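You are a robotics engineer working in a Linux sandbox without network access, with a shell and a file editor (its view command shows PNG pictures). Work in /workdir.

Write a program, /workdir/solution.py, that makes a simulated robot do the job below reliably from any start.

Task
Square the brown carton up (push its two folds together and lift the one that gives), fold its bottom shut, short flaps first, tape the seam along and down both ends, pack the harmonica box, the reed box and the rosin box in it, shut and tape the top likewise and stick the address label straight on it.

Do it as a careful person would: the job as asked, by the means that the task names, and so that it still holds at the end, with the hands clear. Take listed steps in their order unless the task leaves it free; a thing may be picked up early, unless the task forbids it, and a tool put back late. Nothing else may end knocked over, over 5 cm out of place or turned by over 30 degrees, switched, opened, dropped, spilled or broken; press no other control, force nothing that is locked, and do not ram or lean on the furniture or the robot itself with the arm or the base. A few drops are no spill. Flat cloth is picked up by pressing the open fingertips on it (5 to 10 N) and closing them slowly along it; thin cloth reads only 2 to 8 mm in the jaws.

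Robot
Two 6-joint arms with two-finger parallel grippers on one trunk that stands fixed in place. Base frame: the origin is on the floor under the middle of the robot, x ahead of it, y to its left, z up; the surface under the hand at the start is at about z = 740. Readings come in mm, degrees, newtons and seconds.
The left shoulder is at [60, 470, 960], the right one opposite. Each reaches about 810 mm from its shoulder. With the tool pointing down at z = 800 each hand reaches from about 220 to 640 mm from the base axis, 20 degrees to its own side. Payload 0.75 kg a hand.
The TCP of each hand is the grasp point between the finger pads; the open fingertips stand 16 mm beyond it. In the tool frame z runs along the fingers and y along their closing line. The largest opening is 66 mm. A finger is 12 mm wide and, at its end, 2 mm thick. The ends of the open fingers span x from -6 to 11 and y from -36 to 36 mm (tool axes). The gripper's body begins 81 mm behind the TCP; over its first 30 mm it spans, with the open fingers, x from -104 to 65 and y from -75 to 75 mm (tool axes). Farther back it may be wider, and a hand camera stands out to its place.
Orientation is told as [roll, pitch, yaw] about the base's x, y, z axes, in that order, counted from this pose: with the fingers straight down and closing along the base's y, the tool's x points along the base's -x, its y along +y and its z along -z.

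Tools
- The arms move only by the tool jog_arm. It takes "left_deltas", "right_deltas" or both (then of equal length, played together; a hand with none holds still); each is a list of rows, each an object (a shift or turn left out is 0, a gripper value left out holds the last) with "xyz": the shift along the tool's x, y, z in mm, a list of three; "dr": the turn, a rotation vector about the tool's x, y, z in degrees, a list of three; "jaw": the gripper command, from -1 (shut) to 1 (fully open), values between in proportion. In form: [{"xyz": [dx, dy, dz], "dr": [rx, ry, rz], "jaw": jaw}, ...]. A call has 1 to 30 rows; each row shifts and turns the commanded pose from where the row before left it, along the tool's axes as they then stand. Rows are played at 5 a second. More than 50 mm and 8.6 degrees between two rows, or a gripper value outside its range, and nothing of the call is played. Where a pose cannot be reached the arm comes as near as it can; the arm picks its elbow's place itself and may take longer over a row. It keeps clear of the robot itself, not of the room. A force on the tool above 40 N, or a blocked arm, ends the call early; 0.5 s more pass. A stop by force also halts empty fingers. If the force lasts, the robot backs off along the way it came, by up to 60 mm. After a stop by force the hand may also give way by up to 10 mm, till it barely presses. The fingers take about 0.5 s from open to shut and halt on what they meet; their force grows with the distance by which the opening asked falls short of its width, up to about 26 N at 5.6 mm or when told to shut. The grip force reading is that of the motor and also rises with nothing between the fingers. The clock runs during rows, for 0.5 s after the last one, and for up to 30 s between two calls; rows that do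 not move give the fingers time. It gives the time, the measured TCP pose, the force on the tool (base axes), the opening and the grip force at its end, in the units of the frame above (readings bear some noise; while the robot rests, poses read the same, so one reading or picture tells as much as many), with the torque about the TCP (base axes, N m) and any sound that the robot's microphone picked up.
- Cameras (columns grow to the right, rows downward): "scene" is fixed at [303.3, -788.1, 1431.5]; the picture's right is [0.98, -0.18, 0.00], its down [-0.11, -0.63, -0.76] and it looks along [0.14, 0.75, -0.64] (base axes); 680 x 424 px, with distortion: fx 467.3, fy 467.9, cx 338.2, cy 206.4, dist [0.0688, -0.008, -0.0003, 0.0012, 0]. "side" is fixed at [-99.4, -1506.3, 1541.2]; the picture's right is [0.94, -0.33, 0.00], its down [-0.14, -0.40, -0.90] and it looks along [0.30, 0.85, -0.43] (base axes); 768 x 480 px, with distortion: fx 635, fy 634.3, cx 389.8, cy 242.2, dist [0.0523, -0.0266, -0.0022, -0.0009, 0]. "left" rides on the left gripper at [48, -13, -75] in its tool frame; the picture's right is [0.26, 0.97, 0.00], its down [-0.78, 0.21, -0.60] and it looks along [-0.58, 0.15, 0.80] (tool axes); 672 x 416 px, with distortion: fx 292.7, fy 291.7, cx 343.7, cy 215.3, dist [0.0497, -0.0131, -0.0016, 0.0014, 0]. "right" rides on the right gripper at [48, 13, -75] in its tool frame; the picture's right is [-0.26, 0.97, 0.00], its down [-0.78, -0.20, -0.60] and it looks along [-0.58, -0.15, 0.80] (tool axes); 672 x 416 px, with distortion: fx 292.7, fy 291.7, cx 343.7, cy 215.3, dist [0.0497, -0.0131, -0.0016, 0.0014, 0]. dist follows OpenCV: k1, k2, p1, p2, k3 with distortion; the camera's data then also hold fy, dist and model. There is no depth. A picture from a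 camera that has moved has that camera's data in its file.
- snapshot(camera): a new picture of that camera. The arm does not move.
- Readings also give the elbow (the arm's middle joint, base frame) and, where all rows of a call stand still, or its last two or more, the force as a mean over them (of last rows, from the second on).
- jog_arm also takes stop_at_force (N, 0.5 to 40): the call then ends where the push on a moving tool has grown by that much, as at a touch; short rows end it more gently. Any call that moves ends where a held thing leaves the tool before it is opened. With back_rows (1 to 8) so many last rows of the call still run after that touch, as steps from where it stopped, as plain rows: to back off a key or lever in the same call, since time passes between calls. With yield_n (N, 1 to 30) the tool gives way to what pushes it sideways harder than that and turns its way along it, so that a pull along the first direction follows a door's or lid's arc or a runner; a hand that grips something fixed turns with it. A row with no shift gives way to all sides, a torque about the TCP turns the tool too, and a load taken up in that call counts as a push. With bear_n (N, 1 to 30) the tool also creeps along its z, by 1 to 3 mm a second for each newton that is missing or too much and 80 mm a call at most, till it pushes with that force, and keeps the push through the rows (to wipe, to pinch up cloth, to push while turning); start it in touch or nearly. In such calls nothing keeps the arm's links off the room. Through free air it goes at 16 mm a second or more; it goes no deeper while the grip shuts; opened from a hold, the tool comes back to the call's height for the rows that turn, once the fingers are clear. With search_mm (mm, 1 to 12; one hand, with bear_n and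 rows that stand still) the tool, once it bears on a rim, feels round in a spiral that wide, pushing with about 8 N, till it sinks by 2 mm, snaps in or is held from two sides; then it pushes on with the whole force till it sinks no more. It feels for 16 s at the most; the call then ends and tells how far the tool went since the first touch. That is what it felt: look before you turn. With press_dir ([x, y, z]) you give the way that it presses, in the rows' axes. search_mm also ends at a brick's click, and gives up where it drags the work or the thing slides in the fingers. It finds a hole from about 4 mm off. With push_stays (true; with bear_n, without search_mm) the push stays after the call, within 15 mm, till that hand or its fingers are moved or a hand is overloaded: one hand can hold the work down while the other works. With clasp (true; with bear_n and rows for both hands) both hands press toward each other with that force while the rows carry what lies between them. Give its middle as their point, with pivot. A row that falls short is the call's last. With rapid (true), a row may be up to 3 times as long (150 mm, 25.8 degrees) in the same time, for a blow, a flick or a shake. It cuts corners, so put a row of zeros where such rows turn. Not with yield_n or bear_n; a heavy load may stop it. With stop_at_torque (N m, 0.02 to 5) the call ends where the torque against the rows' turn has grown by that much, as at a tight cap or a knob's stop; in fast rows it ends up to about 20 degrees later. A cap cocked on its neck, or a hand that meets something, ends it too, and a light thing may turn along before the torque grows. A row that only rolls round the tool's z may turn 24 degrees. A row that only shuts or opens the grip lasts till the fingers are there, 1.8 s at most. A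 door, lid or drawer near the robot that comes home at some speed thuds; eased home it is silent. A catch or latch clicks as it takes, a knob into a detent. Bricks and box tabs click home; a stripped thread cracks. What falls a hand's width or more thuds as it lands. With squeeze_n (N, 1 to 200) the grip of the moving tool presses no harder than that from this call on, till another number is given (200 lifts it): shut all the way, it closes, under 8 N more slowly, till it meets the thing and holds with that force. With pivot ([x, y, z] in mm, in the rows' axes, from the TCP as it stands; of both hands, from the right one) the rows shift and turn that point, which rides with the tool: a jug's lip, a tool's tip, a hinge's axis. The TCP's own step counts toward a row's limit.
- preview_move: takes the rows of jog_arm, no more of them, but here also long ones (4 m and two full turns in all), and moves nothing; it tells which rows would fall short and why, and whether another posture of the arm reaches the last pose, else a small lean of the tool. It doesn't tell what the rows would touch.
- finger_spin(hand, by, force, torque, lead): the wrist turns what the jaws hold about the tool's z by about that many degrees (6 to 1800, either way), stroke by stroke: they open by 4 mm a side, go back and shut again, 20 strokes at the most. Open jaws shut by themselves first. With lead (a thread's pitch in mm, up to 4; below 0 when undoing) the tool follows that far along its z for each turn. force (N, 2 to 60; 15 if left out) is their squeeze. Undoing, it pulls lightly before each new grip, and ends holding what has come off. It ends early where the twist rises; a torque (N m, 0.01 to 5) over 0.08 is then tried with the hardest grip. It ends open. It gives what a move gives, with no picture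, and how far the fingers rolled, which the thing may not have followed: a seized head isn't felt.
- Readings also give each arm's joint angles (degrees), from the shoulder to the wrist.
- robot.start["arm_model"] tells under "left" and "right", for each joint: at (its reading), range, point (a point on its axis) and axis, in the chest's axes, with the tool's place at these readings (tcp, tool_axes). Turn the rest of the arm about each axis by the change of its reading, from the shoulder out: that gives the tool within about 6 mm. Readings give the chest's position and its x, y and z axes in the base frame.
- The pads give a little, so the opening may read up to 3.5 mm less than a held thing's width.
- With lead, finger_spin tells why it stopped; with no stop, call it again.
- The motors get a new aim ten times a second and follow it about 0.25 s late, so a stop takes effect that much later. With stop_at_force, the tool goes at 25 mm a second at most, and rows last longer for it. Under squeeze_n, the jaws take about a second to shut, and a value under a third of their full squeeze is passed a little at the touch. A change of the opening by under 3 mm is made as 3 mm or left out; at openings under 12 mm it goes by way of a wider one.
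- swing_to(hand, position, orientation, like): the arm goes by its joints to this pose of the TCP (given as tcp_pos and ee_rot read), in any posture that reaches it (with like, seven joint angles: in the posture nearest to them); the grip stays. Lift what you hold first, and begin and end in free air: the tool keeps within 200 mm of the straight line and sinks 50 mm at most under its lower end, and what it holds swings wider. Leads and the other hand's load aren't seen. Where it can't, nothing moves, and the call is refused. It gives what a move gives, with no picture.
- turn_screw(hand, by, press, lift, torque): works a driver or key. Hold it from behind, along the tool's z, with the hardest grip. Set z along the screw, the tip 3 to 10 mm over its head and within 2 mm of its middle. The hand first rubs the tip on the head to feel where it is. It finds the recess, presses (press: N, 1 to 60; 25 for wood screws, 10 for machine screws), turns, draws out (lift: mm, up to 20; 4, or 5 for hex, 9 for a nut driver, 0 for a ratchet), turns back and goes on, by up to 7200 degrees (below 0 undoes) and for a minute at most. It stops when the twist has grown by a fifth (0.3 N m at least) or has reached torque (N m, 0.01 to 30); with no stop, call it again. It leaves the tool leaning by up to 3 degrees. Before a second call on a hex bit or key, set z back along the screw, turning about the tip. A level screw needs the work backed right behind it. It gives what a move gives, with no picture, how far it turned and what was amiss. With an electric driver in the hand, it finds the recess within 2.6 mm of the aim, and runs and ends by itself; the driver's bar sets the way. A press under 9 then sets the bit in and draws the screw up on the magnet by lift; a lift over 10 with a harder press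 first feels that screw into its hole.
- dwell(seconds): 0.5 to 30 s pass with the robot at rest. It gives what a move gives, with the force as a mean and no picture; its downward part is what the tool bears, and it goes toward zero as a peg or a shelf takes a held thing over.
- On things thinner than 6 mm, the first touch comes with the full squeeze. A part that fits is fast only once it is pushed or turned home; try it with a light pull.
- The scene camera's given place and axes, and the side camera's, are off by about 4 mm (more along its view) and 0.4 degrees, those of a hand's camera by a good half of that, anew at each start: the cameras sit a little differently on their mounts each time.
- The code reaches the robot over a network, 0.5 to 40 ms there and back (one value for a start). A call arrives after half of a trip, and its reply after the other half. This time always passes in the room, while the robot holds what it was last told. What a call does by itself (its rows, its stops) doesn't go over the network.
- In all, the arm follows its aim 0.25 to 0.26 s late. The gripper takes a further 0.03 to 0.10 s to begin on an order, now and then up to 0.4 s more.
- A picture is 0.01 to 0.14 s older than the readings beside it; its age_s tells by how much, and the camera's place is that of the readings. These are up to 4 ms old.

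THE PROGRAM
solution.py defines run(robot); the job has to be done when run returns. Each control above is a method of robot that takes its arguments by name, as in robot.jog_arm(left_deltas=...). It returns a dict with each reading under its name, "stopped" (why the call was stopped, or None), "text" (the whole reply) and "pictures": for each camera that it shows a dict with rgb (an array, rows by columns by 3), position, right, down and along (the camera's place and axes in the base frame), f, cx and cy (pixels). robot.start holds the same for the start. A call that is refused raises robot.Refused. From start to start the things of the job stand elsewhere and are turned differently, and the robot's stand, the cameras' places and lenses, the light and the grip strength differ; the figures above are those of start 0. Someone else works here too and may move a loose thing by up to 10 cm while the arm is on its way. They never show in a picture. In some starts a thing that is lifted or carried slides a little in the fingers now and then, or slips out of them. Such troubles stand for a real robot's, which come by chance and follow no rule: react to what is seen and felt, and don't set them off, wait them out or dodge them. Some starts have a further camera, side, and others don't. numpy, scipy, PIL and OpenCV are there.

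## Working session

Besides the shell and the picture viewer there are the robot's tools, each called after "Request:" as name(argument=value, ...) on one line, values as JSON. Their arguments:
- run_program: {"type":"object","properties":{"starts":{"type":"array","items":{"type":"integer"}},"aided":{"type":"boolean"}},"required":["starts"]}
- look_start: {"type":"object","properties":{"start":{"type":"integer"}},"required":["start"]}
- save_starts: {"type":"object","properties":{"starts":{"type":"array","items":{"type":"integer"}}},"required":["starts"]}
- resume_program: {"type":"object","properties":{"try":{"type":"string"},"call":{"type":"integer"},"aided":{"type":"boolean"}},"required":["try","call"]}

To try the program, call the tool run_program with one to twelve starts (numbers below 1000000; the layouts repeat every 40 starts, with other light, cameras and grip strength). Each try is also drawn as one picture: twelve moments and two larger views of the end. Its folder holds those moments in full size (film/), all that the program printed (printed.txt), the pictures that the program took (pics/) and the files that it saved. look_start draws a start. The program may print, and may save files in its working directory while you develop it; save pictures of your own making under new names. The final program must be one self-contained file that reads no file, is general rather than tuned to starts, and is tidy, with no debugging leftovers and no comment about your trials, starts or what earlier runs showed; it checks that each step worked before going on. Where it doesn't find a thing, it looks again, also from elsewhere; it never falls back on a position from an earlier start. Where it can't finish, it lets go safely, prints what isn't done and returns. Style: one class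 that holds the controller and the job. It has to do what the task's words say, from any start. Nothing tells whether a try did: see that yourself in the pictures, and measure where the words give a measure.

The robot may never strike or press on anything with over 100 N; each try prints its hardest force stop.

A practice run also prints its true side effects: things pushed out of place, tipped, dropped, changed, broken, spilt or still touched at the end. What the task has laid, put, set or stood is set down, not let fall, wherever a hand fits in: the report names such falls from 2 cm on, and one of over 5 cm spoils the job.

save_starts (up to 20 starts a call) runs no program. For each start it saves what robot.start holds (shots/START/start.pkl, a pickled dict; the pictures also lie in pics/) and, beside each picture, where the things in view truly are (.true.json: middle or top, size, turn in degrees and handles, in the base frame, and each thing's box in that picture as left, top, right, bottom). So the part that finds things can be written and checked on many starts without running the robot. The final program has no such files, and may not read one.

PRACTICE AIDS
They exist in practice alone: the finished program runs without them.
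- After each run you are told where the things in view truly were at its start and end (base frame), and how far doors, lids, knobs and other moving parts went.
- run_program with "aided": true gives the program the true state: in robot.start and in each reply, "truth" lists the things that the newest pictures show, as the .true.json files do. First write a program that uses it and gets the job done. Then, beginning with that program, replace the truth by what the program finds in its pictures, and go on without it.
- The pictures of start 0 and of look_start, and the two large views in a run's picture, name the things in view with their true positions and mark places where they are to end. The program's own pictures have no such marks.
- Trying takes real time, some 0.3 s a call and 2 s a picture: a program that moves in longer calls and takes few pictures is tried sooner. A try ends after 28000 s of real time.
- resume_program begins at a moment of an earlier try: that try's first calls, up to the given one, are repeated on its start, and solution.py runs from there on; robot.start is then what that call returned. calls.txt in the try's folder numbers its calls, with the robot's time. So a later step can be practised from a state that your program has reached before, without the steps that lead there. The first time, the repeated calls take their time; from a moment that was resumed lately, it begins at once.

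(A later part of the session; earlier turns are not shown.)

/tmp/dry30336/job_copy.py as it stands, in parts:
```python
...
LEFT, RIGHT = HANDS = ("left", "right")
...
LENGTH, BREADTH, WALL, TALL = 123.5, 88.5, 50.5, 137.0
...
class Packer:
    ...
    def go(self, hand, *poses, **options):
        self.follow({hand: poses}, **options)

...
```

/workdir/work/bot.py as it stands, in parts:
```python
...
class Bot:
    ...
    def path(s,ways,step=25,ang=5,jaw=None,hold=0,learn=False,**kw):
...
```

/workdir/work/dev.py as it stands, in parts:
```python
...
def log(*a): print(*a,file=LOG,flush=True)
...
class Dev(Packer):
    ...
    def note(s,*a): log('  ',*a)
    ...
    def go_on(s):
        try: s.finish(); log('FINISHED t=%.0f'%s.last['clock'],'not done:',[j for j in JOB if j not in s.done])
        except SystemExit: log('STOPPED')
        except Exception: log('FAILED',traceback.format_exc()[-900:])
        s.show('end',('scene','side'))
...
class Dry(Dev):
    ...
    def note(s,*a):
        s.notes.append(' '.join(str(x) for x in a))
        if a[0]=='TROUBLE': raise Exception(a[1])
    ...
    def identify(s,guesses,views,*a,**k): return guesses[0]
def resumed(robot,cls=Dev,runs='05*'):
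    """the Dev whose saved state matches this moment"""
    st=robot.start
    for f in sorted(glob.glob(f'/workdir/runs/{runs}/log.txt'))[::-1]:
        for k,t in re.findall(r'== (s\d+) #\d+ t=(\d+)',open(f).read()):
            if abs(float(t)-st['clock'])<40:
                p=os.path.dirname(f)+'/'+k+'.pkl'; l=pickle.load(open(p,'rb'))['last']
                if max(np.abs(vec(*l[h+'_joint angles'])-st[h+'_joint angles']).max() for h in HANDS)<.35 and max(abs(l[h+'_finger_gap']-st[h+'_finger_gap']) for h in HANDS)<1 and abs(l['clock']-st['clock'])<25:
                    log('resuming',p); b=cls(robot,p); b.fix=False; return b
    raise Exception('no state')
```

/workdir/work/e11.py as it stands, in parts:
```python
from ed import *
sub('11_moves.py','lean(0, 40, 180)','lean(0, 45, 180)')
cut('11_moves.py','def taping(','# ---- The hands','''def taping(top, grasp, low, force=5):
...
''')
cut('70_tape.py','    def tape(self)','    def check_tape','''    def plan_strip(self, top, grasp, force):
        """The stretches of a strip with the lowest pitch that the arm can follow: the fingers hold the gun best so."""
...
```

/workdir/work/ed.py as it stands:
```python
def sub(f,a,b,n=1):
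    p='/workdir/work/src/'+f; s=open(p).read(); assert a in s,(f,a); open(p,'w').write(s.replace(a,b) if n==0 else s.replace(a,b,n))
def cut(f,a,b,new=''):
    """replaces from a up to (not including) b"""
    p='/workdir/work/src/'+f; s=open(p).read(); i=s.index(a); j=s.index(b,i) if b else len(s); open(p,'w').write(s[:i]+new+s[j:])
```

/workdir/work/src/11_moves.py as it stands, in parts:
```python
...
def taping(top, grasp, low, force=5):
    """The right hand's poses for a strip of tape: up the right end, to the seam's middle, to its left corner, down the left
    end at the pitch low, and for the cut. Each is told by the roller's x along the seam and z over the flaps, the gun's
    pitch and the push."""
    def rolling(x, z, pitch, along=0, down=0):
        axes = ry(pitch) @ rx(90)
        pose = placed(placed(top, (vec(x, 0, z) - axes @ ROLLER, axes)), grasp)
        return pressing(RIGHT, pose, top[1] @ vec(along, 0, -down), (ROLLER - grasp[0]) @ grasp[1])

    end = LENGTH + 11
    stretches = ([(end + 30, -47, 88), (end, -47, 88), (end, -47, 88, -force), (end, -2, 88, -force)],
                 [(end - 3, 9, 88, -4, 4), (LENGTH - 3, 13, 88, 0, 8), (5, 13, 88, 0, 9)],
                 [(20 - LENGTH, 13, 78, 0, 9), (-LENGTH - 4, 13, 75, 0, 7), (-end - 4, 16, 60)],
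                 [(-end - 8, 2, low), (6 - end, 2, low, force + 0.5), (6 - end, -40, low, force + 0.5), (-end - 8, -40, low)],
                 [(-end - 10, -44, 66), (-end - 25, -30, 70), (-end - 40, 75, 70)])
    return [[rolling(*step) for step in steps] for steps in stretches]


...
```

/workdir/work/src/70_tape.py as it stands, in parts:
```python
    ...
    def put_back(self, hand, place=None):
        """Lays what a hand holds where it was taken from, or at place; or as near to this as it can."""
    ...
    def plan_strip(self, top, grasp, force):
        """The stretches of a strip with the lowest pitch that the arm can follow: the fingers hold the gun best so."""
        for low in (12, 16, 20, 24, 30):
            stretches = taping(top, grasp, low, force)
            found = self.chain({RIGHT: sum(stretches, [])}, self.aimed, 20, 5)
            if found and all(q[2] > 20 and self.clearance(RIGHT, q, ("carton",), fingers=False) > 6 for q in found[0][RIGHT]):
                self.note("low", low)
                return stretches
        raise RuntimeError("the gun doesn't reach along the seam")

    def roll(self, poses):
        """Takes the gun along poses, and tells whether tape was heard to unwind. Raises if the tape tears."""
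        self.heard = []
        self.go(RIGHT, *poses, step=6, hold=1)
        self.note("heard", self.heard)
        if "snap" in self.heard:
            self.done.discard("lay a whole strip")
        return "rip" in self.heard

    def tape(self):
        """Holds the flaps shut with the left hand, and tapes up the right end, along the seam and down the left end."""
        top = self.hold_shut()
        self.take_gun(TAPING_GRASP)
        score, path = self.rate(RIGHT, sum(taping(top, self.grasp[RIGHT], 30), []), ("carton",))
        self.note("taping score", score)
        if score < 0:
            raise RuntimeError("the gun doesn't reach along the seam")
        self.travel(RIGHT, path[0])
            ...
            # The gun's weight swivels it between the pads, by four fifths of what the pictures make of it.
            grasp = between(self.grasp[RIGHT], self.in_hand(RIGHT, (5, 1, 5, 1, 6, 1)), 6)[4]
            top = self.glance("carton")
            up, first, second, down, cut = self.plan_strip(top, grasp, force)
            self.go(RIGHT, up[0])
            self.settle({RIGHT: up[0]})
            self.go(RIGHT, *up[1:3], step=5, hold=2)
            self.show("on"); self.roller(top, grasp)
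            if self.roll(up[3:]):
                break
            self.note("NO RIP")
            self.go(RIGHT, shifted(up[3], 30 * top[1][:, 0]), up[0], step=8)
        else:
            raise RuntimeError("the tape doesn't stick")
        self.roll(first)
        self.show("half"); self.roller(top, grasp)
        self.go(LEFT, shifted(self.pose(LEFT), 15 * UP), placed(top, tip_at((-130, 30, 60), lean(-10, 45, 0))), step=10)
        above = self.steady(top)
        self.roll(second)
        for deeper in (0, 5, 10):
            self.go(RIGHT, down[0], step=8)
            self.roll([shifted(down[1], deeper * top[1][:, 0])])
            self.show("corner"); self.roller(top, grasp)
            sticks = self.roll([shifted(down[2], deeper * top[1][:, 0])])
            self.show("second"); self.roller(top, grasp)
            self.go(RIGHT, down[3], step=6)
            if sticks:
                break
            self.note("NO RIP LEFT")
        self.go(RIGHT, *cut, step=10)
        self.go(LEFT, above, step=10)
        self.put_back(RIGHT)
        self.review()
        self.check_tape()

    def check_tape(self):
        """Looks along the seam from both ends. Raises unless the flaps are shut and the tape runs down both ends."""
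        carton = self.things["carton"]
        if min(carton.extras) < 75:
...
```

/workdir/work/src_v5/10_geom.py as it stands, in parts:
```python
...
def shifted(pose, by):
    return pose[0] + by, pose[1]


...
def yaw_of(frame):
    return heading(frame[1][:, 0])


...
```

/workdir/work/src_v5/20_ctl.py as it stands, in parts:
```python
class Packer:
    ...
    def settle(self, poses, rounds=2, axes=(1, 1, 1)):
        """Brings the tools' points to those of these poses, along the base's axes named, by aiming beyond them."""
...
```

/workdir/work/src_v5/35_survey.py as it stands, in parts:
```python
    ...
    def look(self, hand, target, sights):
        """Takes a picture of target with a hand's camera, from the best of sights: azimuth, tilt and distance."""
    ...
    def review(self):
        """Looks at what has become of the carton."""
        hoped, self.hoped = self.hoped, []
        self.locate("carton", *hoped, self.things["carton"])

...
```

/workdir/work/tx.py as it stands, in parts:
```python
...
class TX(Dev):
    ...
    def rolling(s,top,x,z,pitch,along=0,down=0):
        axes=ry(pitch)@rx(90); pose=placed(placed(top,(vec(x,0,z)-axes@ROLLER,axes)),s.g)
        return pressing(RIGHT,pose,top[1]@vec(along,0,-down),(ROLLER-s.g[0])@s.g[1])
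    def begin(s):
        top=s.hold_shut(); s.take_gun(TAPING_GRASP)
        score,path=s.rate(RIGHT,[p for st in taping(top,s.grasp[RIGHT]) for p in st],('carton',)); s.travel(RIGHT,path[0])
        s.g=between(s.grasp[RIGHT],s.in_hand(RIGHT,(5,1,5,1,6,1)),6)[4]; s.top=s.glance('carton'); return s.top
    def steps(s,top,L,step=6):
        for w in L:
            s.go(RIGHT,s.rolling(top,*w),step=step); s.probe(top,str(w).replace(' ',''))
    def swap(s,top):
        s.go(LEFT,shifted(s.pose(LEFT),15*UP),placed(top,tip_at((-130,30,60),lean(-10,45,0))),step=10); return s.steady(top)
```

```bash
cd /workdir/work; cat > e12.py <<'EOF'
from ed import *
sub('11_moves.py','[(-end - 8, 2, low), (6 - end, 2, low, force + 0.5),','[(-end - 8, 2, low - 5), (6 - end, 2, low - 5, force + 0.5),')
sub('70_tape.py','(12, 16, 20, 24, 30)','range(14, 33, 2)')
cut('70_tape.py','    def roll(self','    def tape(self','''    def roll(self, *poses):
        """Takes the gun along poses, and tells whether tape was heard to unwind."""
        before = len(self.heard)
        self.go(RIGHT, *poses, step=6, hold=1)
        self.note("heard", self.heard[before:])
        return "rip" in self.heard[before:]

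''')
sub('70_tape.py','''            if self.roll(up[3:]):''','''            self.heard = []
            if self.roll(up[3]):''')
sub('70_tape.py','self.roll(first)','self.roll(*first)')
sub('70_tape.py','self.roll(second)','self.roll(*second)')
sub('70_tape.py','self.roll([shifted(down[1], deeper * top[1][:, 0])])','self.roll(shifted(down[1], deeper * top[1][:, 0]))')
sub('70_tape.py','self.roll([shifted(down[2], deeper * top[1][:, 0])])','self.roll(shifted(down[2], deeper * top[1][:, 0]))')
sub('70_tape.py','''        self.go(RIGHT, *cut, step=10)
''','''        whole = sticks and "snap" not in self.heard
        self.go(RIGHT, *cut, step=10)
''')
sub('70_tape.py','''        self.check_tape()

''','''        self.check_tape()
        if not whole:
            raise RuntimeError("the strip isn't whole")

''')
EOF
python3 e12.py; cat > ../solution.py <<'EOF'
import sys; sys.path.insert(0,'/workdir/work')
from dev import *
def run(robot):
    b=resumed(robot); b.stop_at='turn the carton'; b.go_on()
EOF
(./dryall > /tmp/dryall.txt 2>&1 &) ; grep "^==" ../runs/059_start11/log.txt | head -20
```

```text
== s1 #0 t=0 13:12 look the table over
== s2 #41 t=108 13:14 put the reed box aside
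== s3 #68 t=154 13:15 put the harmonica box aside
== s4 #95 t=182 13:16 slide the flat carton clear
== s5 #149 t=260 13:18 square the carton
== s6 #199 t=420 13:22 stand the carton up
== s7 #220 t=452 13:23 fold the short bottom flaps
== s8 #245 t=518 13:24 fold the far bottom flap
== s9 #269 t=554 13:25 fold the near bottom flap
== s10 #293 t=591 13:26 tape the bottom
== s11 #371 t=735 13:30 recover
== s12 #379 t=745 13:31 tape the bottom
== s13 #459 t=893 13:35 recover
== s14 #467 t=903 13:35 tape the bottom
== s15 #548 t=1050 13:40 recover
== s16 #556 t=1059 13:40 tape the bottom
== s17 #636 t=1206 13:44 recover
```

Request:
resume_program(try="059_start11", call=293, aided=true)

```text
start 11: the program ran to its end; ended at 926 s after 204 calls; force stops 0; side effects: none; picture: runs/061_start11/film.png
truly, at the start (base frame, mm): brown carton middle [352.0, -204.0, 742.0], turned -68.0 degrees; harmonica box middle [310.0, 237.0, 755.0], turned 143.0 degrees; brown carton inside top [311.0, -221.0, 828.0], turned -68.0 degrees; reed box middle [352.0, 98.0, 753.0], turned -104.0 degrees; rosin box middle [500.0, 210.0, 754.0], turned 110.0 degrees; address label middle [594.0, -19.0, 815.0], turned -91.0 degrees; brown carton back wall middle [417.0, -361.0, 752.0], turned to 178.0 degrees (shut 90.0, open 0.0); brown carton back top flap middle [504.0, -326.0, 752.0], turned to 0.0 degrees (shut 90.0, open 0.0); brown carton left wall middle [339.0, -172.0, 749.0], turned to 2.0 degrees (shut 90.0, open 0.0); brown carton front top flap middle [439.0, -168.0, 742.0], turned to 0.0 degrees (shut 90.0, open 0.0); brown carton left top flap middle [422.0, -137.0, 749.0], turned to 0.0 degrees (shut 90.0, open 0.0); brown carton right wall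 middle [430.0, -394.0, 745.0], turned to 2.0 degrees (shut 90.0, open 0.0); brown carton back bottom flap middle [330.0, -397.0, 752.0], turned to 0.0 degrees (shut 90.0, open 0.0); brown carton right top flap middle [513.0, -360.0, 745.0], turned to -0.0 degrees (shut 90.0, open 0.0); brown carton front bottom flap middle [265.0, -240.0, 742.0], turned to 0.0 degrees (shut 90.0, open 0.0); brown carton left bottom flap middle [256.0, -206.0, 749.0], turned to 0.0 degrees (shut 90.0, open 0.0)
truly, at the end (base frame, mm): brown carton middle [224.0, -127.0, 876.0], turned -80.0 degrees; harmonica box middle [482.0, 311.0, 755.0], turned -179.0 degrees; brown carton inside top [310.0, -112.0, 921.0], turned -80.0 degrees; reed box middle [367.0, 323.0, 753.0], turned -180.0 degrees; rosin box middle [500.0, 210.0, 754.0], turned 110.0 degrees; address label middle [594.0, -19.0, 815.0], turned -91.0 degrees; brown carton right wall middle [331.0, -235.0, 876.0], turned to 87.7 degrees (shut 90.0, open 0.0); brown carton right bottom flap middle [325.0, -192.0, 924.0], turned to 89.3 degrees (shut 90.0, open 0.0); brown carton front bottom flap middle [253.0, -122.0, 959.0], turned to 43.2 degrees (shut 90.0, open 0.0); brown carton back bottom flap middle [376.0, -107.0, 965.0], turned to 29.2 degrees (shut 90.0, open 0.0); brown carton right top flap middle [331.0, -235.0, 787.0], turned to -0.1 degrees (shut 90.0, open 0.0); blue tape gun middle [565.0, -599.0, 769.0], turned 11.0 degrees; brown carton back wall middle [396.0, -103.0, 876.0], turned to 92.3 degrees (shut 90.0, open 0.0)
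truly, parts that move: brown carton back wall turns from 90 (shut) to 0 (open) degrees: 178 at the start, 90.9 to 178 on the way, 92.3 at the end; brown carton back top flap turns from 90 (shut) to 0 (open) degrees: 0 at the start, -4.6 to 3.9 on the way, 0.4 at the end; brown carton left wall turns from 90 (shut) to 0 (open) degrees: 2 at the start, 2 to 89.1 on the way, 87.7 at the end; brown carton front top flap turns from 90 (shut) to 0 (open) degrees: 0 at the start, -1.6 to 6.1 on the way, 1.1 at the end; brown carton left top flap turns from 90 (shut) to 0 (open) degrees: 0 at the start, 0 to 0.2 on the way, 0.2 at the end; brown carton right wall turns from 90 (shut) to 0 (open) degrees: 2 at the start, 2 to 89.1 on the way, 87.7 at the end; brown carton back bottom flap turns from 90 (shut) to 0 (open) degrees: 0 at the start, 0 to 90.3 on the way, 29.2 at the end; brown carton right top flap turns from 90 (shut) to 0 (open) degrees: -0 at the start, -0.5 to -0 on the way, -0.1 at the end
Couldn't tape the bottom: the flaps have sprung open.
Couldn't move the carton for taping its bottom: the flap isn't in the left hand.
Couldn't move the carton for taping its bottom: the flap isn't in the left hand.
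Couldn't move the carton for taping its bottom: the flap isn't in the left hand.
Giving up, as it didn't manage to move the carton for taping its bottom. Not done: tape the bottom, turn the carton over, pack the reed box, pack the harmonica box, pack the rosin box, fold the short top flaps, tape the top, lay the label on, press the label down.
```

```bash
cd /workdir; cut -c1-200 runs/061_start11/log.txt | head -70; cat /tmp/dryall.txt
```

```text
resuming /workdir/runs/059_start11/s10.pkl
== s11 #293 t=591 15:15 look the table over
== s12 #293 t=591 15:15 move the carton for taping its bottom
   chosen ('left', (-1, 75, 0)) score 17
    case22/2 carton upturn (359,-130,-53) [40.  89.4 40.1 88.8] err [ 1.5 -2.3  0.2] [0. 1. 1. 1.] a0.80 tilt 90 
towed #303 L p[ 283 -105  979] e[ 0 -1  2] F[-2  8  1] g2.6 R p[ 186 -256 1184] e[-1 -1 -1] F[ 0 -1  1] g65.9
     carton [342.0, -201.0, 879.0] -38.0 91 bbf=40 btf=0 fbf=38 ftf=0 lbf=88 lw=89 rbf=89 rw=89
   chosen ('left', (-45.811070655362876, 48, 470, -90)) score 31
   chosen ('right', (29.744160331290907, 35, 470, 45)) score 35
    case23/4 carton upturn (394,-134,-38) [38.6 89.3 40.  88.6] err [ 2.1 -3.2 -0.3] [-0.  1.  0.  1.] a0.90 tilt 90 
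== s13 #315 t=617 15:15 tape the bottom
   chosen ('left', (45, 0)) ('right', (25, 0)) score 25
    case24/2 carton upturn (394,-134,-38) [38.6 89.3 40.  88.6] err [ 1.9 -2.  -0.6] [-2.  1.  2.  1.] a0.78 tilt 90 
near #324 L p[ 337  -75 1043] e[-1 -1  1] F[-2  7 -2] g65.6 R p[ 435 -201  950] e[4 3 9] F[4 2 8] g0.0
     carton [353.0, -194.0, 876.0] -35.0 90 bbf=40 btf=1 fbf=87 ftf=0 lbf=89 lw=88 rbf=89 rw=88
    case25/2 carton upturn (403,-123,-35) [87.4 89.5 40.  89.7] err [ 2.6 -4.1 -1.7] [1. 0. 0. 0.] a0.77 tilt 90 
both #329 L p[339 -77 947] e[ 8 -9 42] F[ 0  5 20] g65.6 R p[ 434 -203  947] e[3 1 7] F[3 0 7] g0.0
     carton [352.0, -195.0, 876.0] -36.0 90 bbf=90 fbf=90 ftf=1 lbf=90 lw=88 rbf=90 rw=88
    case26/2 carton upturn (402,-126,-36) [90.3 90.  90.3 90. ] err [ 2.2 -1.7 -0.9] [-0.  0. -0.  0.] a0.69 tilt 90 
   chosen ('right', ()) score 13
    case27/3 gun  (544,-600,10)  err [-0.3 -1.5  0.3]  a0.76 tilt 0 
    case28/3 gun  (544,-600,10)  err [ 0.1 -1.7  0.6]  a0.73 tilt 0 
lifted #349 L p[338 -79 947] e[  7 -10  42] F[ 1  2 22] g65.6 R p[ 510 -624  874] e[ 0  0 -2] F[ 0  0 -8] g21.8
     carton [351.0, -197.0, 876.0] -36.0 90 bbf=90 btf=0 fbf=90 ftf=2 lbf=90 lw=88 rbf=90 ('blue ', [544.0, -599.0, 875.0], 11.0, 4)
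   taping score 8.999999999999758
    case29 in_hand gun shift [ 1.1  0.1 -1.4] turn [0.4 3.1 1.3] fit [ 570.7 -247.9 1020.4] tilt 93.1 pitch 85.9 truth {'centre': [570.0, -244.0, 1021.0], 'yaw': 25.0, 'tilt': 94}
    case30/2 carton upturn (402,-127,-36) [90.3 90.  90.3 90. ] err [ 1.1 -2.7 -0.9] [-0.  0. -0.  0.] a0.69 tilt 90 
   low 14
on #362 L p[338 -79 947] e[  6 -11  42] F[ 0  2 21] g65.6 R p[ 532 -222 1062] e[ 10 -17   3] F[12  0 -2] g22.1
     carton [351.0, -197.0, 876.0] -36.0 90 bbf=90 btf=0 fbf=90 ftf=2 lbf=90 lw=88 rbf=90 rw=88 ('blue ', [545.0, -233.0, 1024.0], -15.0, 91)
     roller [131.6  -0.2 -46.6] heard 1 {'rip'}
   heard []
   NO RIP
    case31 in_hand gun shift [ 3.5 -0.2 -0.9] turn [0.2 3.1 1.5] fit [ 569.1 -254.9 1028. ] tilt 91.2 pitch 87.0 truth {'centre': [569.0, -251.0, 1028.0], 'yaw': 11.0, 'tilt': 92}
    case32/2 carton upturn (402,-127,-36) [90.3 90.  90.3 90. ] err [ 1.  -2.1 -0.8] [-0.  0. -0.  0.] a0.65 tilt 90 
   low 14
on #375 L p[337 -79 947] e[  6 -11  42] F[-1  3 22] g65.6 R p[ 529 -217 1064] e[ 10 -18   3] F[ 8 -2 -3] g23.0
     carton [351.0, -197.0, 876.0] -36.0 90 bbf=90 btf=0 fbf=90 ftf=2 lbf=90 lw=88 rbf=90 rw=88 ('blue ', [543.0, -228.0, 1025.0], -17.0, 92)
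     roller [125.    1.3 -46.5] heard 0 set()
   heard ['rip']
   heard []
half #378 L p[330 -82 947] e[ -1 -14  43] F[-3  3 23] g65.6 R p[ 460 -177 1107] e[ 29 -32   5] F[18 -2 -1] g36.8
     carton [342.0, -201.0, 878.0] -37.0 90 bbf=90 btf=-4 fbf=90 ftf=6 lbf=90 lw=88 rbf=90 rw=88 ('blue ', [486.0, -203.0, 1074.0], -55.0, 73)
     roller [ 63.1 -15.7  -4.9] heard 1 {'rip'}
   chosen ('left', (-45, 50, 180)) score 31
   heard []
   heard []
corner #387 L p[423 -51 894] e[2 1 1] F[1 0 4] g0.0 R p[179  51 993] e[-8  3  4] F[-4 12 -4] g22.1
     carton [175.0, -6.0, 872.0] -90.0 89 bbf=36 btf=0 fbf=73 lbf=89 lw=87 rbf=101 rtf=0 rw=87 ('blue ', [209.0, 0.0, 1000.0], -48.0, 91)
     roller [-111.6   -0.5    7.6] heard 1 {'rip'}
   heard []
second #389 L p[423 -51 894] e[2 1 1] F[ 2 -2  3] g0.0 R p[183  50 976] e[-9  6 15] F[-2 10  2] g23.0
     carton [175.0, -6.0, 872.0] -90.0 89 bbf=36 btf=0 fbf=84 ftf=1 lbf=89 lw=87 rbf=137 rw=87 ('blue ', [213.0, 1.0, 984.0], -48.0, 90)
     roller [-111.1    5.8  -19.4] heard 1 {'rip'}
   NO RIP LEFT
   heard []
corner #393 L p[424 -51 894] e[3 2 1] F[1 0 3] g0.0 R p[185  46 993] e[-6  1  4] F[-3 11 -4] g22.1
     carton [175.0, -6.0, 872.0] -90.0 89 bbf=33 btf=0 fbf=72 lbf=89 lw=87 rbf=96 rtf=0 rw=87 ('blue ', [214.0, -4.0, 1001.0], -49.0, 89)
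     roller [-104.    -0.8    7.4] heard 1 {'rip'}
   heard []
second #395 L p[424 -51 894] e[3 2 1] F[3 0 4] g0.0 R p[190  44 973] e[-5  3 12] F[-2  6  2] g24.3
     carton [175.0, -6.0, 872.0] -90.0 89 bbf=33 btf=0 fbf=81 ftf=1 lbf=89 lw=87 rbf=103 rw=87 ('blue ', [217.0, -5.0, 987.0], -52.0, 82)
     roller [-101.9    3.1  -22.4] heard 1 {'rip'}
   NO RIP LEFT
   heard []
corner #399 L p[425 -50 894] e[4 2 1] F[ 2 -1  3] g0.0 R p[185  44 992] e[-10   2   3] F[-5 12 -5] g21.8
     carton [174.0, -6.0, 872.0] -90.0 89 bbf=27 btf=0 fbf=74 lbf=89 lw=87 rbf=102 rtf=0 rw=87 ('blue ', [218.0, -5.0, 999.0], -44.0, 89)
     roller [-102.2   -1.1    6.8] heard 1 {'rip'}
   heard []
second #401 L p[425 -50 894] e[4 2 1] F[ 3 -1  4] g0.0 R p[189  44 974] e[-11   6  12] F[-3  8  3] g23.0
0(2) 2(2) 4(2) 6(2) 8(2) 10(2) 12(2) 16(2) 18(2) 20(2) 22(2) 24(2) 26(2) 28(2) 30(1) 32(2) 34(2) 36(2) 38(2) 1(2) 3(2) 5(2) 7(2) 9(2) 11(2) 13(2) 15(2) 17(2) 19(3) 21(2) 23(2) 25(2) 27(2) 29(2) 31(2) 33(2) 35(2) 37(2) 39(2) 
14 FAIL at take the label: there is no room or reach for the next move t=1167 calls 429 cpu 19 min score 2
```

```bash
cd /workdir; for r in runs/059_start*; do echo "$(basename $r): $(grep -E '^(lifted|on|half|second) |NO RIP|in_hand gun|roller' $r/log.txt | head -22 | sed -E 's/^(lifted|on|half|second) .* R p\[[^]]*\] e(\[[^]]*\]) F\[[^]]*\] g/\1 /; s/.*turn \[ *([-0-9.]+) +([-0-9.]+) +([-0-9.]+) *\].*/piv\2/; s/.*roller.*heard ([0-9]+).*/h\1/' | tr '\n' ' ' | cut -c1-230)"; done; ls runs | tail -5; cut -c1-170 runs/060*/log.txt | tail -32
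```

```text
059_start11: lifted 21.8 piv13.1 on 22.4 h1 half 21.8 h6 second 23.0 h10 lifted 21.8 piv12.9 on 22.4 h1 half 21.8 h5 second 23.0 h10 lifted 21.8 piv13.1 on 22.4 h1 half 21.8 h5 
059_start12: lifted 21.8 piv13.3 lifted 21.8 lifted 21.8 piv13.1 lifted 21.8 piv12.8 
059_start14: lifted 21.8 lifted 21.8 piv1.9 on 22.4 h1 half 21.8 h5 second 22.4 h11 lifted 21.8 piv3. on 22.1 h3 half 24.8 h8 second 23.4 h16 lifted 21.8 piv1.8 on 22.1 h3 half 24.1 
059_start16: lifted 21.8 piv13.4 lifted 21.8 piv15.3 lifted 21.8 piv13.4 on 22.7 h0    NO RIP piv16.2 lifted 21.8 
059_start19: lifted 21.8 piv12.9 on 22.0 h1 half 21.8 h5 second 23.0 h10 lifted 21.8 piv13.7 on 22.1 h3 half 21.8 h9 second 22.8 h18 
059_start20: lifted 21.7 piv0.4 on 22.0 h1 half 21.7 h5 second 22.4 h10 lifted 21.7 piv1.5 on 22.4 h1 half 22.0 h6 second 22.0 h13 
059_start21: lifted 21.8 piv13.4 on 21.8 h1 half 21.6 h5 second 22.7 h10 lifted 21.8 piv13. on 22.1 h1 half 22.1 h7 second 22.7 h15 
059_start26: lifted 21.8 lifted 21.8 piv-0.9 on 22.0 h1 half 22.0 h5 second 22.1 h10 lifted 21.8 piv0.3 on 22.1 h1 half 22.0 h5 second 22.1 h12 lifted 22.0 
059_start29: lifted 21.8 piv3.2 on 21.8 h1 half 21.8 h5 second 22.4 h11 lifted 21.8 piv3.1 on 22.1 h3 half 21.8 h10 second 22.8 h18 
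059_start39: 
059_start5: lifted 22.0 piv13.8 on 22.3 h1 half 25.6 h3 second 23.0 h4 lifted 22.0 piv14.2 on 22.3 h0 half 24.8 h5 second 23.0 h11 lifted 22.0 piv14.4 on 22.3 h3 half 24.1 h9 
059_start8: lifted 21.8 piv14.1 lifted 21.8 piv14.9 lifted 21.8 piv11.6 on 22.4 h0 half 24.4 h4 second 23.7 h10 lifted 21.8 piv14.8 
059_start39
059_start5
059_start8
060_start11
061_start11
(134.5,-17,88,-5)      roller [140.  10. -19.] p86 flat x0.2 z-3.5 give [-1.   3.8  2.9] slid [ 0. -1.  2.] g22.1 e [16. -1.  0.] T 92 ['rip'] a0.7
(130.5,-5,88,-5)       roller [142.   9. -10.] p84 flat x-0.5 z-2.8 give [-0.1  3.   4.5] slid [ 1. -1.  1.] g22.4 e [18. -1. -1.] T 92 ['rip'] a0.7
(134.5,4,86,-2.5)      roller [139.  10.   2.] p83 flat x-0.1 z-3.1 give [-0.1  2.9  4. ] slid [ 1. -0.  1.] g22.4 e [ 4. -0.  0.] T 93 [] a0.6
(127.5,15,84)          roller [131.  11.  13.] p83 flat x0.9 z-4.2 give [-0.8  4.2  0.8] slid [ 1. -0.  2.] g21.8 e [ 2.  0. -1.] T 92 [] a0.7
(111,14,80,0,3)        roller [118.   9.  13.] p78 flat x0.1 z-2.9 give [-0.1  2.6  1.5] slid [ 2. -1.  0.] g21.8 e [ 3. -0.  8.] T 93 ['rip'] a0.7
(98,14,80,0,7)         roller [107.  12.  14.] p79 flat x1.1 z-4.3 give [-0.9  3.9  0.7] slid [ 1. -0.  2.] g21.8 e [ 5.  1. 17.] T 92 [] a0.7
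(55,14,80,0,7)         roller [62.  9. 14.] p79 flat x1.4 z-3.3 give [-1.4  3.2  0.5] slid [ 0. -1.  2.] g21.8 e [ 5.  1. 16.] T 92 ['rip'] a0.7
(5,14,80,0,7)          roller [13.  9. 14.] p79 flat x1.0 z-2.8 give [-1.3  2.4  0.5] slid [1. 0. 2.] g21.8 e [ 5.  2. 16.] T 92 ['rip', 'rip'] a0.6
   chosen ('left', (-45, 60, 0)) score 31
(-50,14,73,0,7)        roller [-45.   6.  14.] p73 flat x1.4 z-1.7 give [-1.3  1.7  0.4] slid [ 1. -0.  1.] g21.8 e [ 5.  2. 16.] T 91 ['rip', 'rip'] a0.6
(-103,14,66,0,7)       roller [-96.   5.  15.] p65 flat x0.5 z-0.8 give [-0.9  0.5  1. ] slid [ 2. -1. -0.] g21.8 e [ 7.  2. 17.] T 91 ['rip'] a0.6
(-127,13,56,0,3)       roller [-127.    0.   10.] p56 flat x0.9 z-0.2 give [-1.1  0.6  0.7] slid [ 2. -0.  0.] g21.8 e [ 1. -1.  6.] T 90 ['rip'] a0.6
(-143.5,6,45)          roller [-142.    1.    9.] p46 flat x0.7 z-0.3 give [-1.2  0.4  0.4] slid [ 2. -0. -0.] g21.8 e [ 2. -2.  6.] T 91 [] a0.6
(-141.5,-6,36)         roller [-139.   -0.   -3.] p37 flat x0.4 z0.1 give [-1.2 -0.2  0.4] slid [ 2. -1. -0.] g21.8 e [ 3. -1.  7.] T 91 [] a0.6
(-125.5,-10,31,5.5)    roller [-132.    5.  -22.] p37 flat x1.0 z0.0 give [-1.3  0.8 -5.2] slid [2. 0. 1.] g23.0 e [-13.  -8.   3.] T 91 [] a0.6
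(-125.5,-29,31,5.5)    roller [-131.    4.  -45.] p37 flat x0.2 z0.3 give [-1.   0.1 -6.2] slid [ 4. -0.  0.] g23.4 e [-13.  -7.   1.] T 90 [] a0.6
(-125.5,-48,31,5.5)    roller [-133.    5.  -68.] p38 flat x1.6 z0.9 give [-2.   0.9 -6.9] slid [3. 0. 1.] g23.4 e [-13.  -6.  -2.] T 90 [] a0.7
(-136.5,-48,48)        roller [-155.    3.  -61.] p55 flat x1.2 z-0.5 give [-1.2  0.6 -6.5] slid [4. 1. 0.] g23.4 e [-3.  0. -0.] T 91 [] a0.6
(-144.5,-48,66)        roller [-166.    4.  -55.] p73 flat x1.1 z-0.8 give [-0.9  0.6 -6.4] slid [3. 1. 0.] g23.4 e [-2.  1. -0.] T 91 [] a0.6
  SOUND #434 heard: snap
(-194.5,-40,70)        roller [-215.    3.  -40.] p77 flat x0.7 z-1.2 give [-1.   0.8 -6.2] slid [4. 1. 0.] g23.4 e [ 1. -1.  6.] T 91 ['snap'] a0.7
(-194.5,50,70)         roller [-213.    3.   51.] p77 flat x1.1 z-1.4 give [-1.4  1.  -6.2] slid [3. 1. 0.] g23.4 e [ 2. -2.  6.] T 91 [] a0.7
   chosen ('right', ()) score 18
down #450 L p[428 -55 985] e[ 1 -1  0] F[ 3 -1 -2] g0.0 R p[ 513 -625  770] e[ 2 -2  4] F[-5  2  2] g21.8
     carton [299.0, -176.0, 876.0] -51.0 90 bbf=90 btf=0 fbf=90 lbf=90 lw=88 rbf=90 rw=88 ('blue ', [549.0, -599.0, 772.0], 10.0, 2)
   chosen ('left', (-78.44145501681533, 48, 470, 0)) score 32
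   chosen ('right', (48.37097301919004, 35, 470, 90)) score 31
    case29/4 carton upturn (366,-121,-51) [90.2 90.2 90.3 90.1] err [ 1.5 -3.6 -0.4] [-0. -0. -0. -0.] a0.74 tilt 90 
   chosen ('left', (-76.44544001816449, 40, 300, 0)) score 34
   tape left [75.5 76.6] [41.9 43.1]
   tape left [45.  45.7] [45.9 46.7]
the tape is missing at the left end
```

```bash
cd /workdir; cut -c1-170 runs/060*/log.txt | head -19 | tail -9; cat work/tapes.py; python3 work/tapes.py 059 | cut -c1-250 | head -40
```

```text
    case25/3 gun  (544,-600,10)  err [-0.2 -1.7  0.2]  a0.82 tilt 0 
    case26/3 gun  (544,-600,10)  err [-0.  -1.6  0.5]  a0.73 tilt 0 
lifted #327 L p[317 -62 947] e[  6 -11  40] F[ 1  0 21] g65.3 R p[ 509 -625  874] e[ 0  0 -2] F[  0   0 -10] g21.8
     carton [299.0, -176.0, 876.0] -51.0 90 bbf=90 btf=0 fbf=90 ftf=1 lbf=90 lw=88 rbf=90 ('blue ', [544.0, -600.0, 871.0], 11.0, 13)
    case27 in_hand gun shift [ 2.2  0.8 -5.3] turn [ 0.6 12.5  1.2] fit [ 504.8 -287.6 1023.4] tilt 102.4 pitch 77.0 truth {'centre': [505.0, -284.0, 1024.0], 'yaw': 26.0
    case28/2 carton upturn (366,-121,-51) [90.3 90.  90.3 90. ] err [ 3.  -3.3 -0.3] [-0.  0. -0.  0.] a0.72 tilt 90 
free                   roller [166.  11. -49.] p88 flat x0.6 z-4.3 give [-1.2  3.9  0.5] slid [-0. -0.  2.] g21.8 e [2. 0. 2.] T 93 [] a0.7
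(134.5,-47,88)         roller [142.  10. -47.] p87 flat x0.2 z-3.7 give [-0.9  3.5  0.7] slid [-0. -1.  1.] g21.8 e [ 5. -0.  0.] T 93 [] a0.7
(134.5,-47,88,-2)      roller [142.   9. -48.] p87 flat x-0.3 z-3.1 give [-0.6  2.8  1.2] slid [ 1. -0.  1.] g21.8 e [11. -1.  1.] T 93 [] a0.7
import sys,re,glob,numpy as np
np.set_printoptions(suppress=True,precision=0)
for f in sum([sorted(glob.glob('/workdir/runs/%s*/log.txt'%r)) for r in sys.argv[1:]],[]):
    for sec in open(f).read().split('\n== ')[1:]:
        if ' tape the' not in sec.split('\n')[0] or '\nsecond' not in sec: continue
        end='top' if 'top' in sec.split('\n')[0] else 'bot'; out=[]; ns={}
        for tag in('on','half','second'):
            m=list(re.finditer(r'\n%s #(\d+) .*R p.* g([\d.]+)\n +carton \[(.*?)\] (\S+) .*\(\'blue \', \[(.*?)\], (\S+), (\S+)\)'%tag,sec))
            if not m: continue
            m=m[-1]; ns[tag]=int(m[1]); c=np.array(eval(m[3])); yaw=float(m[4]); g=np.array(eval(m[5])); a=np.radians(yaw); X=np.array([np.cos(a),np.sin(a),0]); Y=np.array([-X[1],X[0],0])
            c=c+86.7*Y*(1 if end=='bot' else -1)+[0,0,52.5]; d=g-c; x,y,z=d@X,d@Y,d[2]
            if tag=='second': p=np.degrees(np.arccos((-135.5-x)/149.9))-19.3; zz=z-149.9*np.sin(np.radians(p+19.3))
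            elif tag=='half': p=np.degrees(np.arcsin(min(1,(z-12)/149.9)))-19.3
            if tag!='on': out.append('%s y%+.0f dyaw%+.0f T%.0f g%s'%(tag[0],y,float(m[6])-yaw,float(m[7]),m[2])+(' p%.0f z%.0f'%(p,zz) if tag=='second' else ''))
        sn=[int(n) for n in re.findall(r'SOUND #(\d+).*snap',sec)]
        where=['on' if n<=ns.get('on',0) else 'h' if n<=ns.get('half',0) else '2nd' if n<=ns.get('second',0) else 'cut' for n in sn]
        t=re.findall(r'tape (left|right) \[ *([\d.]+).*\] \[ *([\d.]+)',sec)
        print(f.split('/')[-2][1:].replace('_start',':'),end,' | '.join(out),where,[int(float(a)-float(b)) for _,a,b in t])
59:11 bot h y+5 dyaw+10 T92 g21.8 | s y+6 dyaw+2 T92 g23.0 p38 z-67 ['cut'] [33, -1]
59:11 bot h y+4 dyaw+9 T92 g21.8 | s y+5 dyaw+1 T92 g23.0 p39 z-68 ['cut'] [33, 0]
59:11 bot h y+4 dyaw-1 T90 g21.8 | s y+4 dyaw-1 T90 g22.7 p39 z-67 ['cut'] [33, 0]
59:11 bot h y+5 dyaw+0 T90 g21.8 | s y+4 dyaw-1 T90 g23.0 p38 z-69 ['cut'] [33, 0]
59:14 bot h y+3 dyaw+6 T91 g21.8 | s y+2 dyaw+0 T90 g22.4 p38 z-61 ['cut'] [32, 23, 26, 19]
59:14 top h y+4 dyaw+0 T88 g24.8 | s y-2 dyaw+1 T91 g23.4 p39 z-72 ['on', 'h', '2nd', 'cut'] [32, 8, 31, 4]
59:14 top h y+0 dyaw+2 T89 g24.1 | s y-3 dyaw+1 T91 g23.4 p39 z-71 ['on', 'h', '2nd', 'cut'] [32, 9, 31, 4]
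59:14 top h y+1 dyaw-2 T90 g21.8 | s y+4 dyaw-1 T88 g22.8 p39 z-64 ['2nd', 'cut'] [33, 4]
59:19 bot h y+3 dyaw-2 T90 g21.8 | s y+7 dyaw+0 T92 g23.0 p40 z-63 ['cut'] [33, 31, 31, 17]
59:19 top h y+5 dyaw-3 T90 g21.8 | s y+4 dyaw+0 T89 g22.8 p40 z-65 ['on', 'h', '2nd', 'cut'] [33, 8, 32, 7]
59:20 bot h y-3 dyaw-4 T90 g21.7 | s y+6 dyaw-3 T90 g22.4 p39 z-61 ['cut'] [32, 24, 30, 18]
59:20 top h y-2 dyaw-1 T90 g22.0 | s y-2 dyaw+0 T89 g22.0 p38 z-64 ['2nd', 'cut'] [31, 15, 29, 12]
59:21 bot h y+2 dyaw-2 T90 g21.6 | s y+7 dyaw-3 T89 g22.7 p38 z-69 ['cut'] [31, 16, 29, 20]
59:21 top h y+4 dyaw+2 T90 g22.1 | s y-5 dyaw+1 T89 g22.7 p39 z-75 ['h', '2nd', 'cut'] [30, 8, 30, 8]
59:26 bot h y+3 dyaw+2 T90 g22.0 | s y+4 dyaw+0 T90 g22.1 p36 z-58 ['cut'] [32, 21, 31, 17]
59:26 top h y+2 dyaw+10 T92 g22.0 | s y+4 dyaw+2 T91 g22.1 p36 z-59 ['2nd', 'cut'] [32, 13, 31, 14]
59:29 bot h y+1 dyaw+0 T90 g21.8 | s y+3 dyaw-2 T90 g22.4 p37 z-63 ['cut'] [32, 19, 30, 16]
59:29 top h y+3 dyaw+1 T90 g21.8 | s y+1 dyaw+1 T89 g22.8 p39 z-69 ['on', 'h', '2nd', 'cut'] [32, 12, 32, 7]
59:5 bot h y+0 dyaw-11 T83 g25.6 | s y-5 dyaw-17 T85 g23.0 p38 z-62 ['2nd'] [-1]
59:5 bot h y+0 dyaw-7 T85 g24.8 | s y-2 dyaw-2 T90 g23.0 p38 z-70 ['h', 'cut'] [34, 14, 20, 17]
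59:5 top h y-3 dyaw-7 T86 g24.1 | s y-3 dyaw-2 T90 g23.0 p39 z-69 ['on', 'h', '2nd', 'cut'] [31, 7, 32, 10]
59:8 bot h y+5 dyaw+1 T89 g24.4 | s y+3 dyaw-1 T91 g23.7 p39 z-73 ['2nd', 'cut'] [32, 0]
```

```bash
cd /workdir; for s in 29 19 20 26; do echo "-- $s"; work/sec 059 $s "tape the top" 150 | grep -E "SOUND|^on|^half|^second|roller" | sed -E 's/L p.*g[0-9.]+ R/R/'; done; sed -n 20,22p runs/060*/log.txt | cut -c1-170; ls runs/059_start29/pics | wc -l; grep -n "" runs/059_start29/calls.txt | sed -n 628,645p | cut -c1-160
```

```text
-- 29
 SOUND #629 heard: rip, snap, rip
on #630 R p[ 496 -237 972] e[ 12 -16 -2] F[11 -1 -5] g22.1 | [447, -70, 792] -47 90 btf=90 ftf=90 ltf=9
 roller [131.7 -2.3 -51.5] heard 3 {'rip', 'snap'}
 SOUND #631 heard: snap, rip, rip
half #634 R p[ 396 -130 1037] e[ 7 -1 14] F[-1 -6 4] g21.8 | [447, -69, 792] -47 90 btf=90 ftf=90 ltf=
 roller [13.2 -0.2 12. ] heard 10 {'rip', 'snap'}
 SOUND #642 heard: snap, rip
second #643 R p[210 65 913] e[-16 5 0] F[-4 6 -1] g22.8 | [447, -69, 792] -47 90 btf=90 ftf=90 ltf=90 lw=8
 roller [-119.3 -3. -49.8] heard 18 {'rip', 'snap'}
 SOUND #644 heard: snap
-- 19
 SOUND #652 heard: rip, snap, rip
on #653 R p[ 498 -231 977] e[ 11 -15 1] F[12 -1 -4] g22.1 | [444, -62, 792] -47 90 btf=90 ftf=90 ltf=
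 roller [128.7 3. -48.4] heard 3 {'rip', 'snap'}
 SOUND #654 heard: snap, rip, rip
half #657 R p[ 398 -126 1042] e[ 6 -1 16] F[-3 -6 3] g21.8 | [444, -62, 792] -47 90 btf=90 ftf=90 ltf
 roller [ 9.4 1.2 13.7] heard 9 {'rip', 'snap'}
 SOUND #665 heard: rip, snap, rip
second #666 R p[213 72 918] e[-15 6 4] F[-5 5 0] g22.8 | [444, -62, 792] -47 90 btf=90 ftf=90 ltf=90 lw=88
 roller [-122.1 1. -48.1] heard 18 {'rip', 'snap'}
 SOUND #667 heard: snap
-- 20
on #710 R p[ 495 -234 978] e[ 11 -17 3] F[11 -2 -7] g22.4 | [443, -60, 792] -46 90 bbf=90 btf=90 ftf=9
 roller [130.1 -1.5 -46.8] heard 1 {'rip'}
half #714 R p[ 389 -128 1040] e[ 2 0 16] F[-2 -5 0] g22 | [443, -60, 792] -46 90 bbf=90 btf=90 ftf=90 
 roller [ 6. -2.2 13.4] heard 6 {'rip'}
 SOUND #723 heard: rip, snap, rip
second #724 R p[202 66 917] e[-17 9 4] F[-4 4 -1] g22 | [443, -60, 792] -46 90 bbf=90 btf=90 ftf=90 ltf=91
 roller [-125.5 0.7 -48. ] heard 13 {'rip', 'snap'}
 SOUND #725 heard: snap
-- 26
on #666 R p[ 495 -239 980] e[ 12 -18 3] F[12 -2 -4] g22.1 | [446, -66, 792] -46 90 btf=90 ftf=90 ltf=9
 roller [131.6 -1.7 -47. ] heard 1 {'rip'}
half #670 R p[ 390 -131 1043] e[ 4 -1 17] F[-3 -5 2] g22 | [446, -66, 792] -46 90 bbf=90 btf=90 ftf=90
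 roller [ 9.9 0.5 14.4] heard 5 {'rip'}
 SOUND #679 heard: rip, snap, rip
second #680 R p[205 66 920] e[-14 8 8] F[-3 4 -1] g22.1 | [446, -66, 792] -46 90 btf=90 ftf=90 ltf=90 lw=8
 roller [-122.6 4.9 -44.8] heard 12 {'snap', 'rip'}
 SOUND #681 heard: snap
(134.5,-37,88,-2)      roller [142.   9. -39.] p86 flat x-0.1 z-3.1 give [-0.6  3.2  1.5] slid [ 1. -1.  1.] g21.8 e [11. -1.  0.] T 92 [] a0.7
(134.5,-27,88,-3.5)    roller [141.   9. -30.] p87 flat x0.4 z-3.2 give [-1.   3.5  1.6] slid [ 0. -0.  1.] g22.1 e [15. -1. -1.] T 92 [] a0.7
(134.5,-17,88,-5)      roller [140.  10. -19.] p86 flat x0.2 z-3.5 give [-1.   3.8  2.9] slid [ 0. -1.  2.] g22.1 e [16. -1.  0.] T 92 ['rip'] a0.7
544
628:628 1169.5 s jog_arm
629:629 1172.7 s jog_arm
630:630 1172.7 s snapshot
631:631 1175.0 s jog_arm
632:632 1181.5 s jog_arm
633:633 1182.2 s jog_arm
634:634 1182.3 s snapshot
635:635 1185.6 s jog_arm
636:636 1187.1 s jog_arm
637:637 1193.7 s jog_arm
638:638 1194.4 s jog_arm
639:639 1197.9 s jog_arm
640:640 1204.4 s jog_arm
641:641 1211.0 s jog_arm
642:642 1212.5 s jog_arm
643:643 1212.5 s snapshot
644:644 1217.6 s jog_arm
645:645 1220.0 s jog_arm
```

```bash
cd /workdir
sed -i "s/taping(top,s.grasp\[RIGHT\])/taping(top,s.grasp[RIGHT],30)/" work/tx.py; sed -i "s/runs='05\*'/runs='0[5-9]*'/" work/dev.py
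cat > solution.py <<'EOF'
import sys; sys.path.insert(0,'/workdir/work')
from tx import *
def run(robot):
    s=resumed(robot,TX); top=s.begin(); e=LENGTH+11; L=LENGTH
    s.go(RIGHT,s.rolling(top,e+30,-47,88)); s.settle({RIGHT:s.rolling(top,e+30,-47,88)}); s.heard=[]
    s.go(RIGHT,s.rolling(top,e,-47,88),step=5)
    s.steps(top,[(e,-47,88,-5),(e,-25,88,-5),(e,-3,88,-5),(e,6,88,-2.5),(e-7,19,88),(L-40,19,88),(L-40,14,88,0,8),(L-70,14,88,0,8),(L-70,22,88),(L-125,22,88),(L-125,14,88,0,8)])
    above=s.swap(top)
    s.steps(top,[(-20,14,85,0,8),(-20,22,85),(-45,22,82),(-45,14,82,0,8),(-100,14,78,0,8),(-L-4,13,75,0,4),(-e-8,12,50),(-e-8,2,14),(-e,0,14,2),(-e,-14,14,2),(-e,-14,14,4),(-e,-28,14,4),(-e,-28,14,6),(-e,-42,14,6),(-e-10,-42,14),(-e-25,-30,70),(-e-40,75,70)])
    s.go(LEFT,above,step=10); s.put_back(RIGHT); s.review()
    try: s.check_tape()
    except RuntimeError as x: log(x)
    s.look(RIGHT,top[0]+top[1]@(70,0,0),[(yaw_of(top)+180+b,t,300) for b in (0,-25,25,-45,45) for t in (40,55)]); log('last',s.n)
EOF
```

```text
(no output)
```

Request:
resume_program(try="061_start11", call=315, aided=true)

```text
start 11: the program ran to its end; ended at 801 s after 186 calls; force stops 0; side effects: none; picture: runs/062_start11/film.png
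truly, at the start (base frame, mm): brown carton middle [352.0, -204.0, 742.0], turned -68.0 degrees; harmonica box middle [310.0, 237.0, 755.0], turned 143.0 degrees; brown carton inside top [311.0, -221.0, 828.0], turned -68.0 degrees; reed box middle [352.0, 98.0, 753.0], turned -104.0 degrees; rosin box middle [500.0, 210.0, 754.0], turned 110.0 degrees; address label middle [594.0, -19.0, 815.0], turned -91.0 degrees; brown carton back wall middle [417.0, -361.0, 752.0], turned to 178.0 degrees (shut 90.0, open 0.0); brown carton back top flap middle [504.0, -326.0, 752.0], turned to 0.0 degrees (shut 90.0, open 0.0); brown carton left wall middle [339.0, -172.0, 749.0], turned to 2.0 degrees (shut 90.0, open 0.0); brown carton front top flap middle [439.0, -168.0, 742.0], turned to 0.0 degrees (shut 90.0, open 0.0); brown carton left top flap middle [422.0, -137.0, 749.0], turned to 0.0 degrees (shut 90.0, open 0.0); brown carton right wall middle [430.0, -394.0, 745.0], turned to 2.0 degrees (shut 90.0, open 0.0); brown carton back bottom flap middle [330.0, -397.0, 752.0], turned to 0.0 degrees (shut 90.0, open 0.0); brown carton right top flap middle [513.0, -360.0, 745.0], turned to -0.0 degrees (shut 90.0, open 0.0); brown carton front bottom flap middle [265.0, -240.0, 742.0], turned to 0.0 degrees (shut 90.0, open 0.0); brown carton left bottom flap middle [256.0, -206.0, 749.0], turned to 0.0 degrees (shut 90.0, open 0.0)
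truly, at the end (base frame, mm): brown carton middle [351.0, -195.0, 876.0], turned -36.0 degrees; harmonica box middle [482.0, 311.0, 755.0], turned -179.0 degrees; brown carton inside top [402.0, -124.0, 921.0], turned -36.0 degrees; reed box middle [367.0, 323.0, 753.0], turned -180.0 degrees; rosin box middle [500.0, 210.0, 754.0], turned 110.0 degrees; address label middle [594.0, -19.0, 815.0], turned -91.0 degrees; brown carton right bottom flap middle [469.0, -170.0, 923.0], turned to 90.3 degrees (shut 90.0, open 0.0); brown carton left bottom flap middle [339.0, -81.0, 923.0], turned to 90.2 degrees (shut 90.0, open 0.0); brown carton right wall middle [503.0, -196.0, 876.0], turned to 88.2 degrees (shut 90.0, open 0.0); brown carton left wall middle [305.0, -55.0, 876.0], turned to 88.2 degrees (shut 90.0, open 0.0); brown carton front bottom flap middle [377.0, -160.0, 927.0], turned to 90.2 degrees (shut 90.0, open 0.0); brown carton back bottom flap middle [431.0, -92.0, 927.0], turned to 90.3 degrees (shut 90.0, open 0.0); brown carton right top flap middle [503.0, -197.0, 787.0], turned to -0.0 degrees (shut 90.0, open 0.0); brown carton back wall middle [457.0, -56.0, 876.0], turned to 91.8 degrees (shut 90.0, open 0.0); brown carton left top flap middle [305.0, -55.0, 787.0], turned to -0.0 degrees (shut 90.0, open 0.0); brown carton front top flap middle [352.0, -194.0, 783.0], turned to 0.6 degrees (shut 90.0, open 0.0)
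truly, parts that move: brown carton back wall turns from 90 (shut) to 0 (open) degrees: 178 at the start, 90.9 to 178 on the way, 91.8 at the end; brown carton back top flap turns from 90 (shut) to 0 (open) degrees: 0 at the start, -0.4 to 3.8 on the way, 1.7 at the end; brown carton left wall turns from 90 (shut) to 0 (open) degrees: 2 at the start, 2 to 89.1 on the way, 88.2 at the end; brown carton front top flap turns from 90 (shut) to 0 (open) degrees: 0 at the start, -1.3 to 2.7 on the way, 0.6 at the end; brown carton left top flap turns from 90 (shut) to 0 (open) degrees: 0 at the start, 0 to 0 on the way, -0 at the end; brown carton right wall turns from 90 (shut) to 0 (open) degrees: 2 at the start, 2 to 89.1 on the way, 88.2 at the end; brown carton back bottom flap turns from 90 (shut) to 0 (open) degrees: 0 at the start, 0 to 90.3 on the way, 90.3 at the end; brown carton right top flap turns from 90 (shut) to 0 (open) degrees: -0 at the start, -0 to -0 on the way, -0 at the end
```

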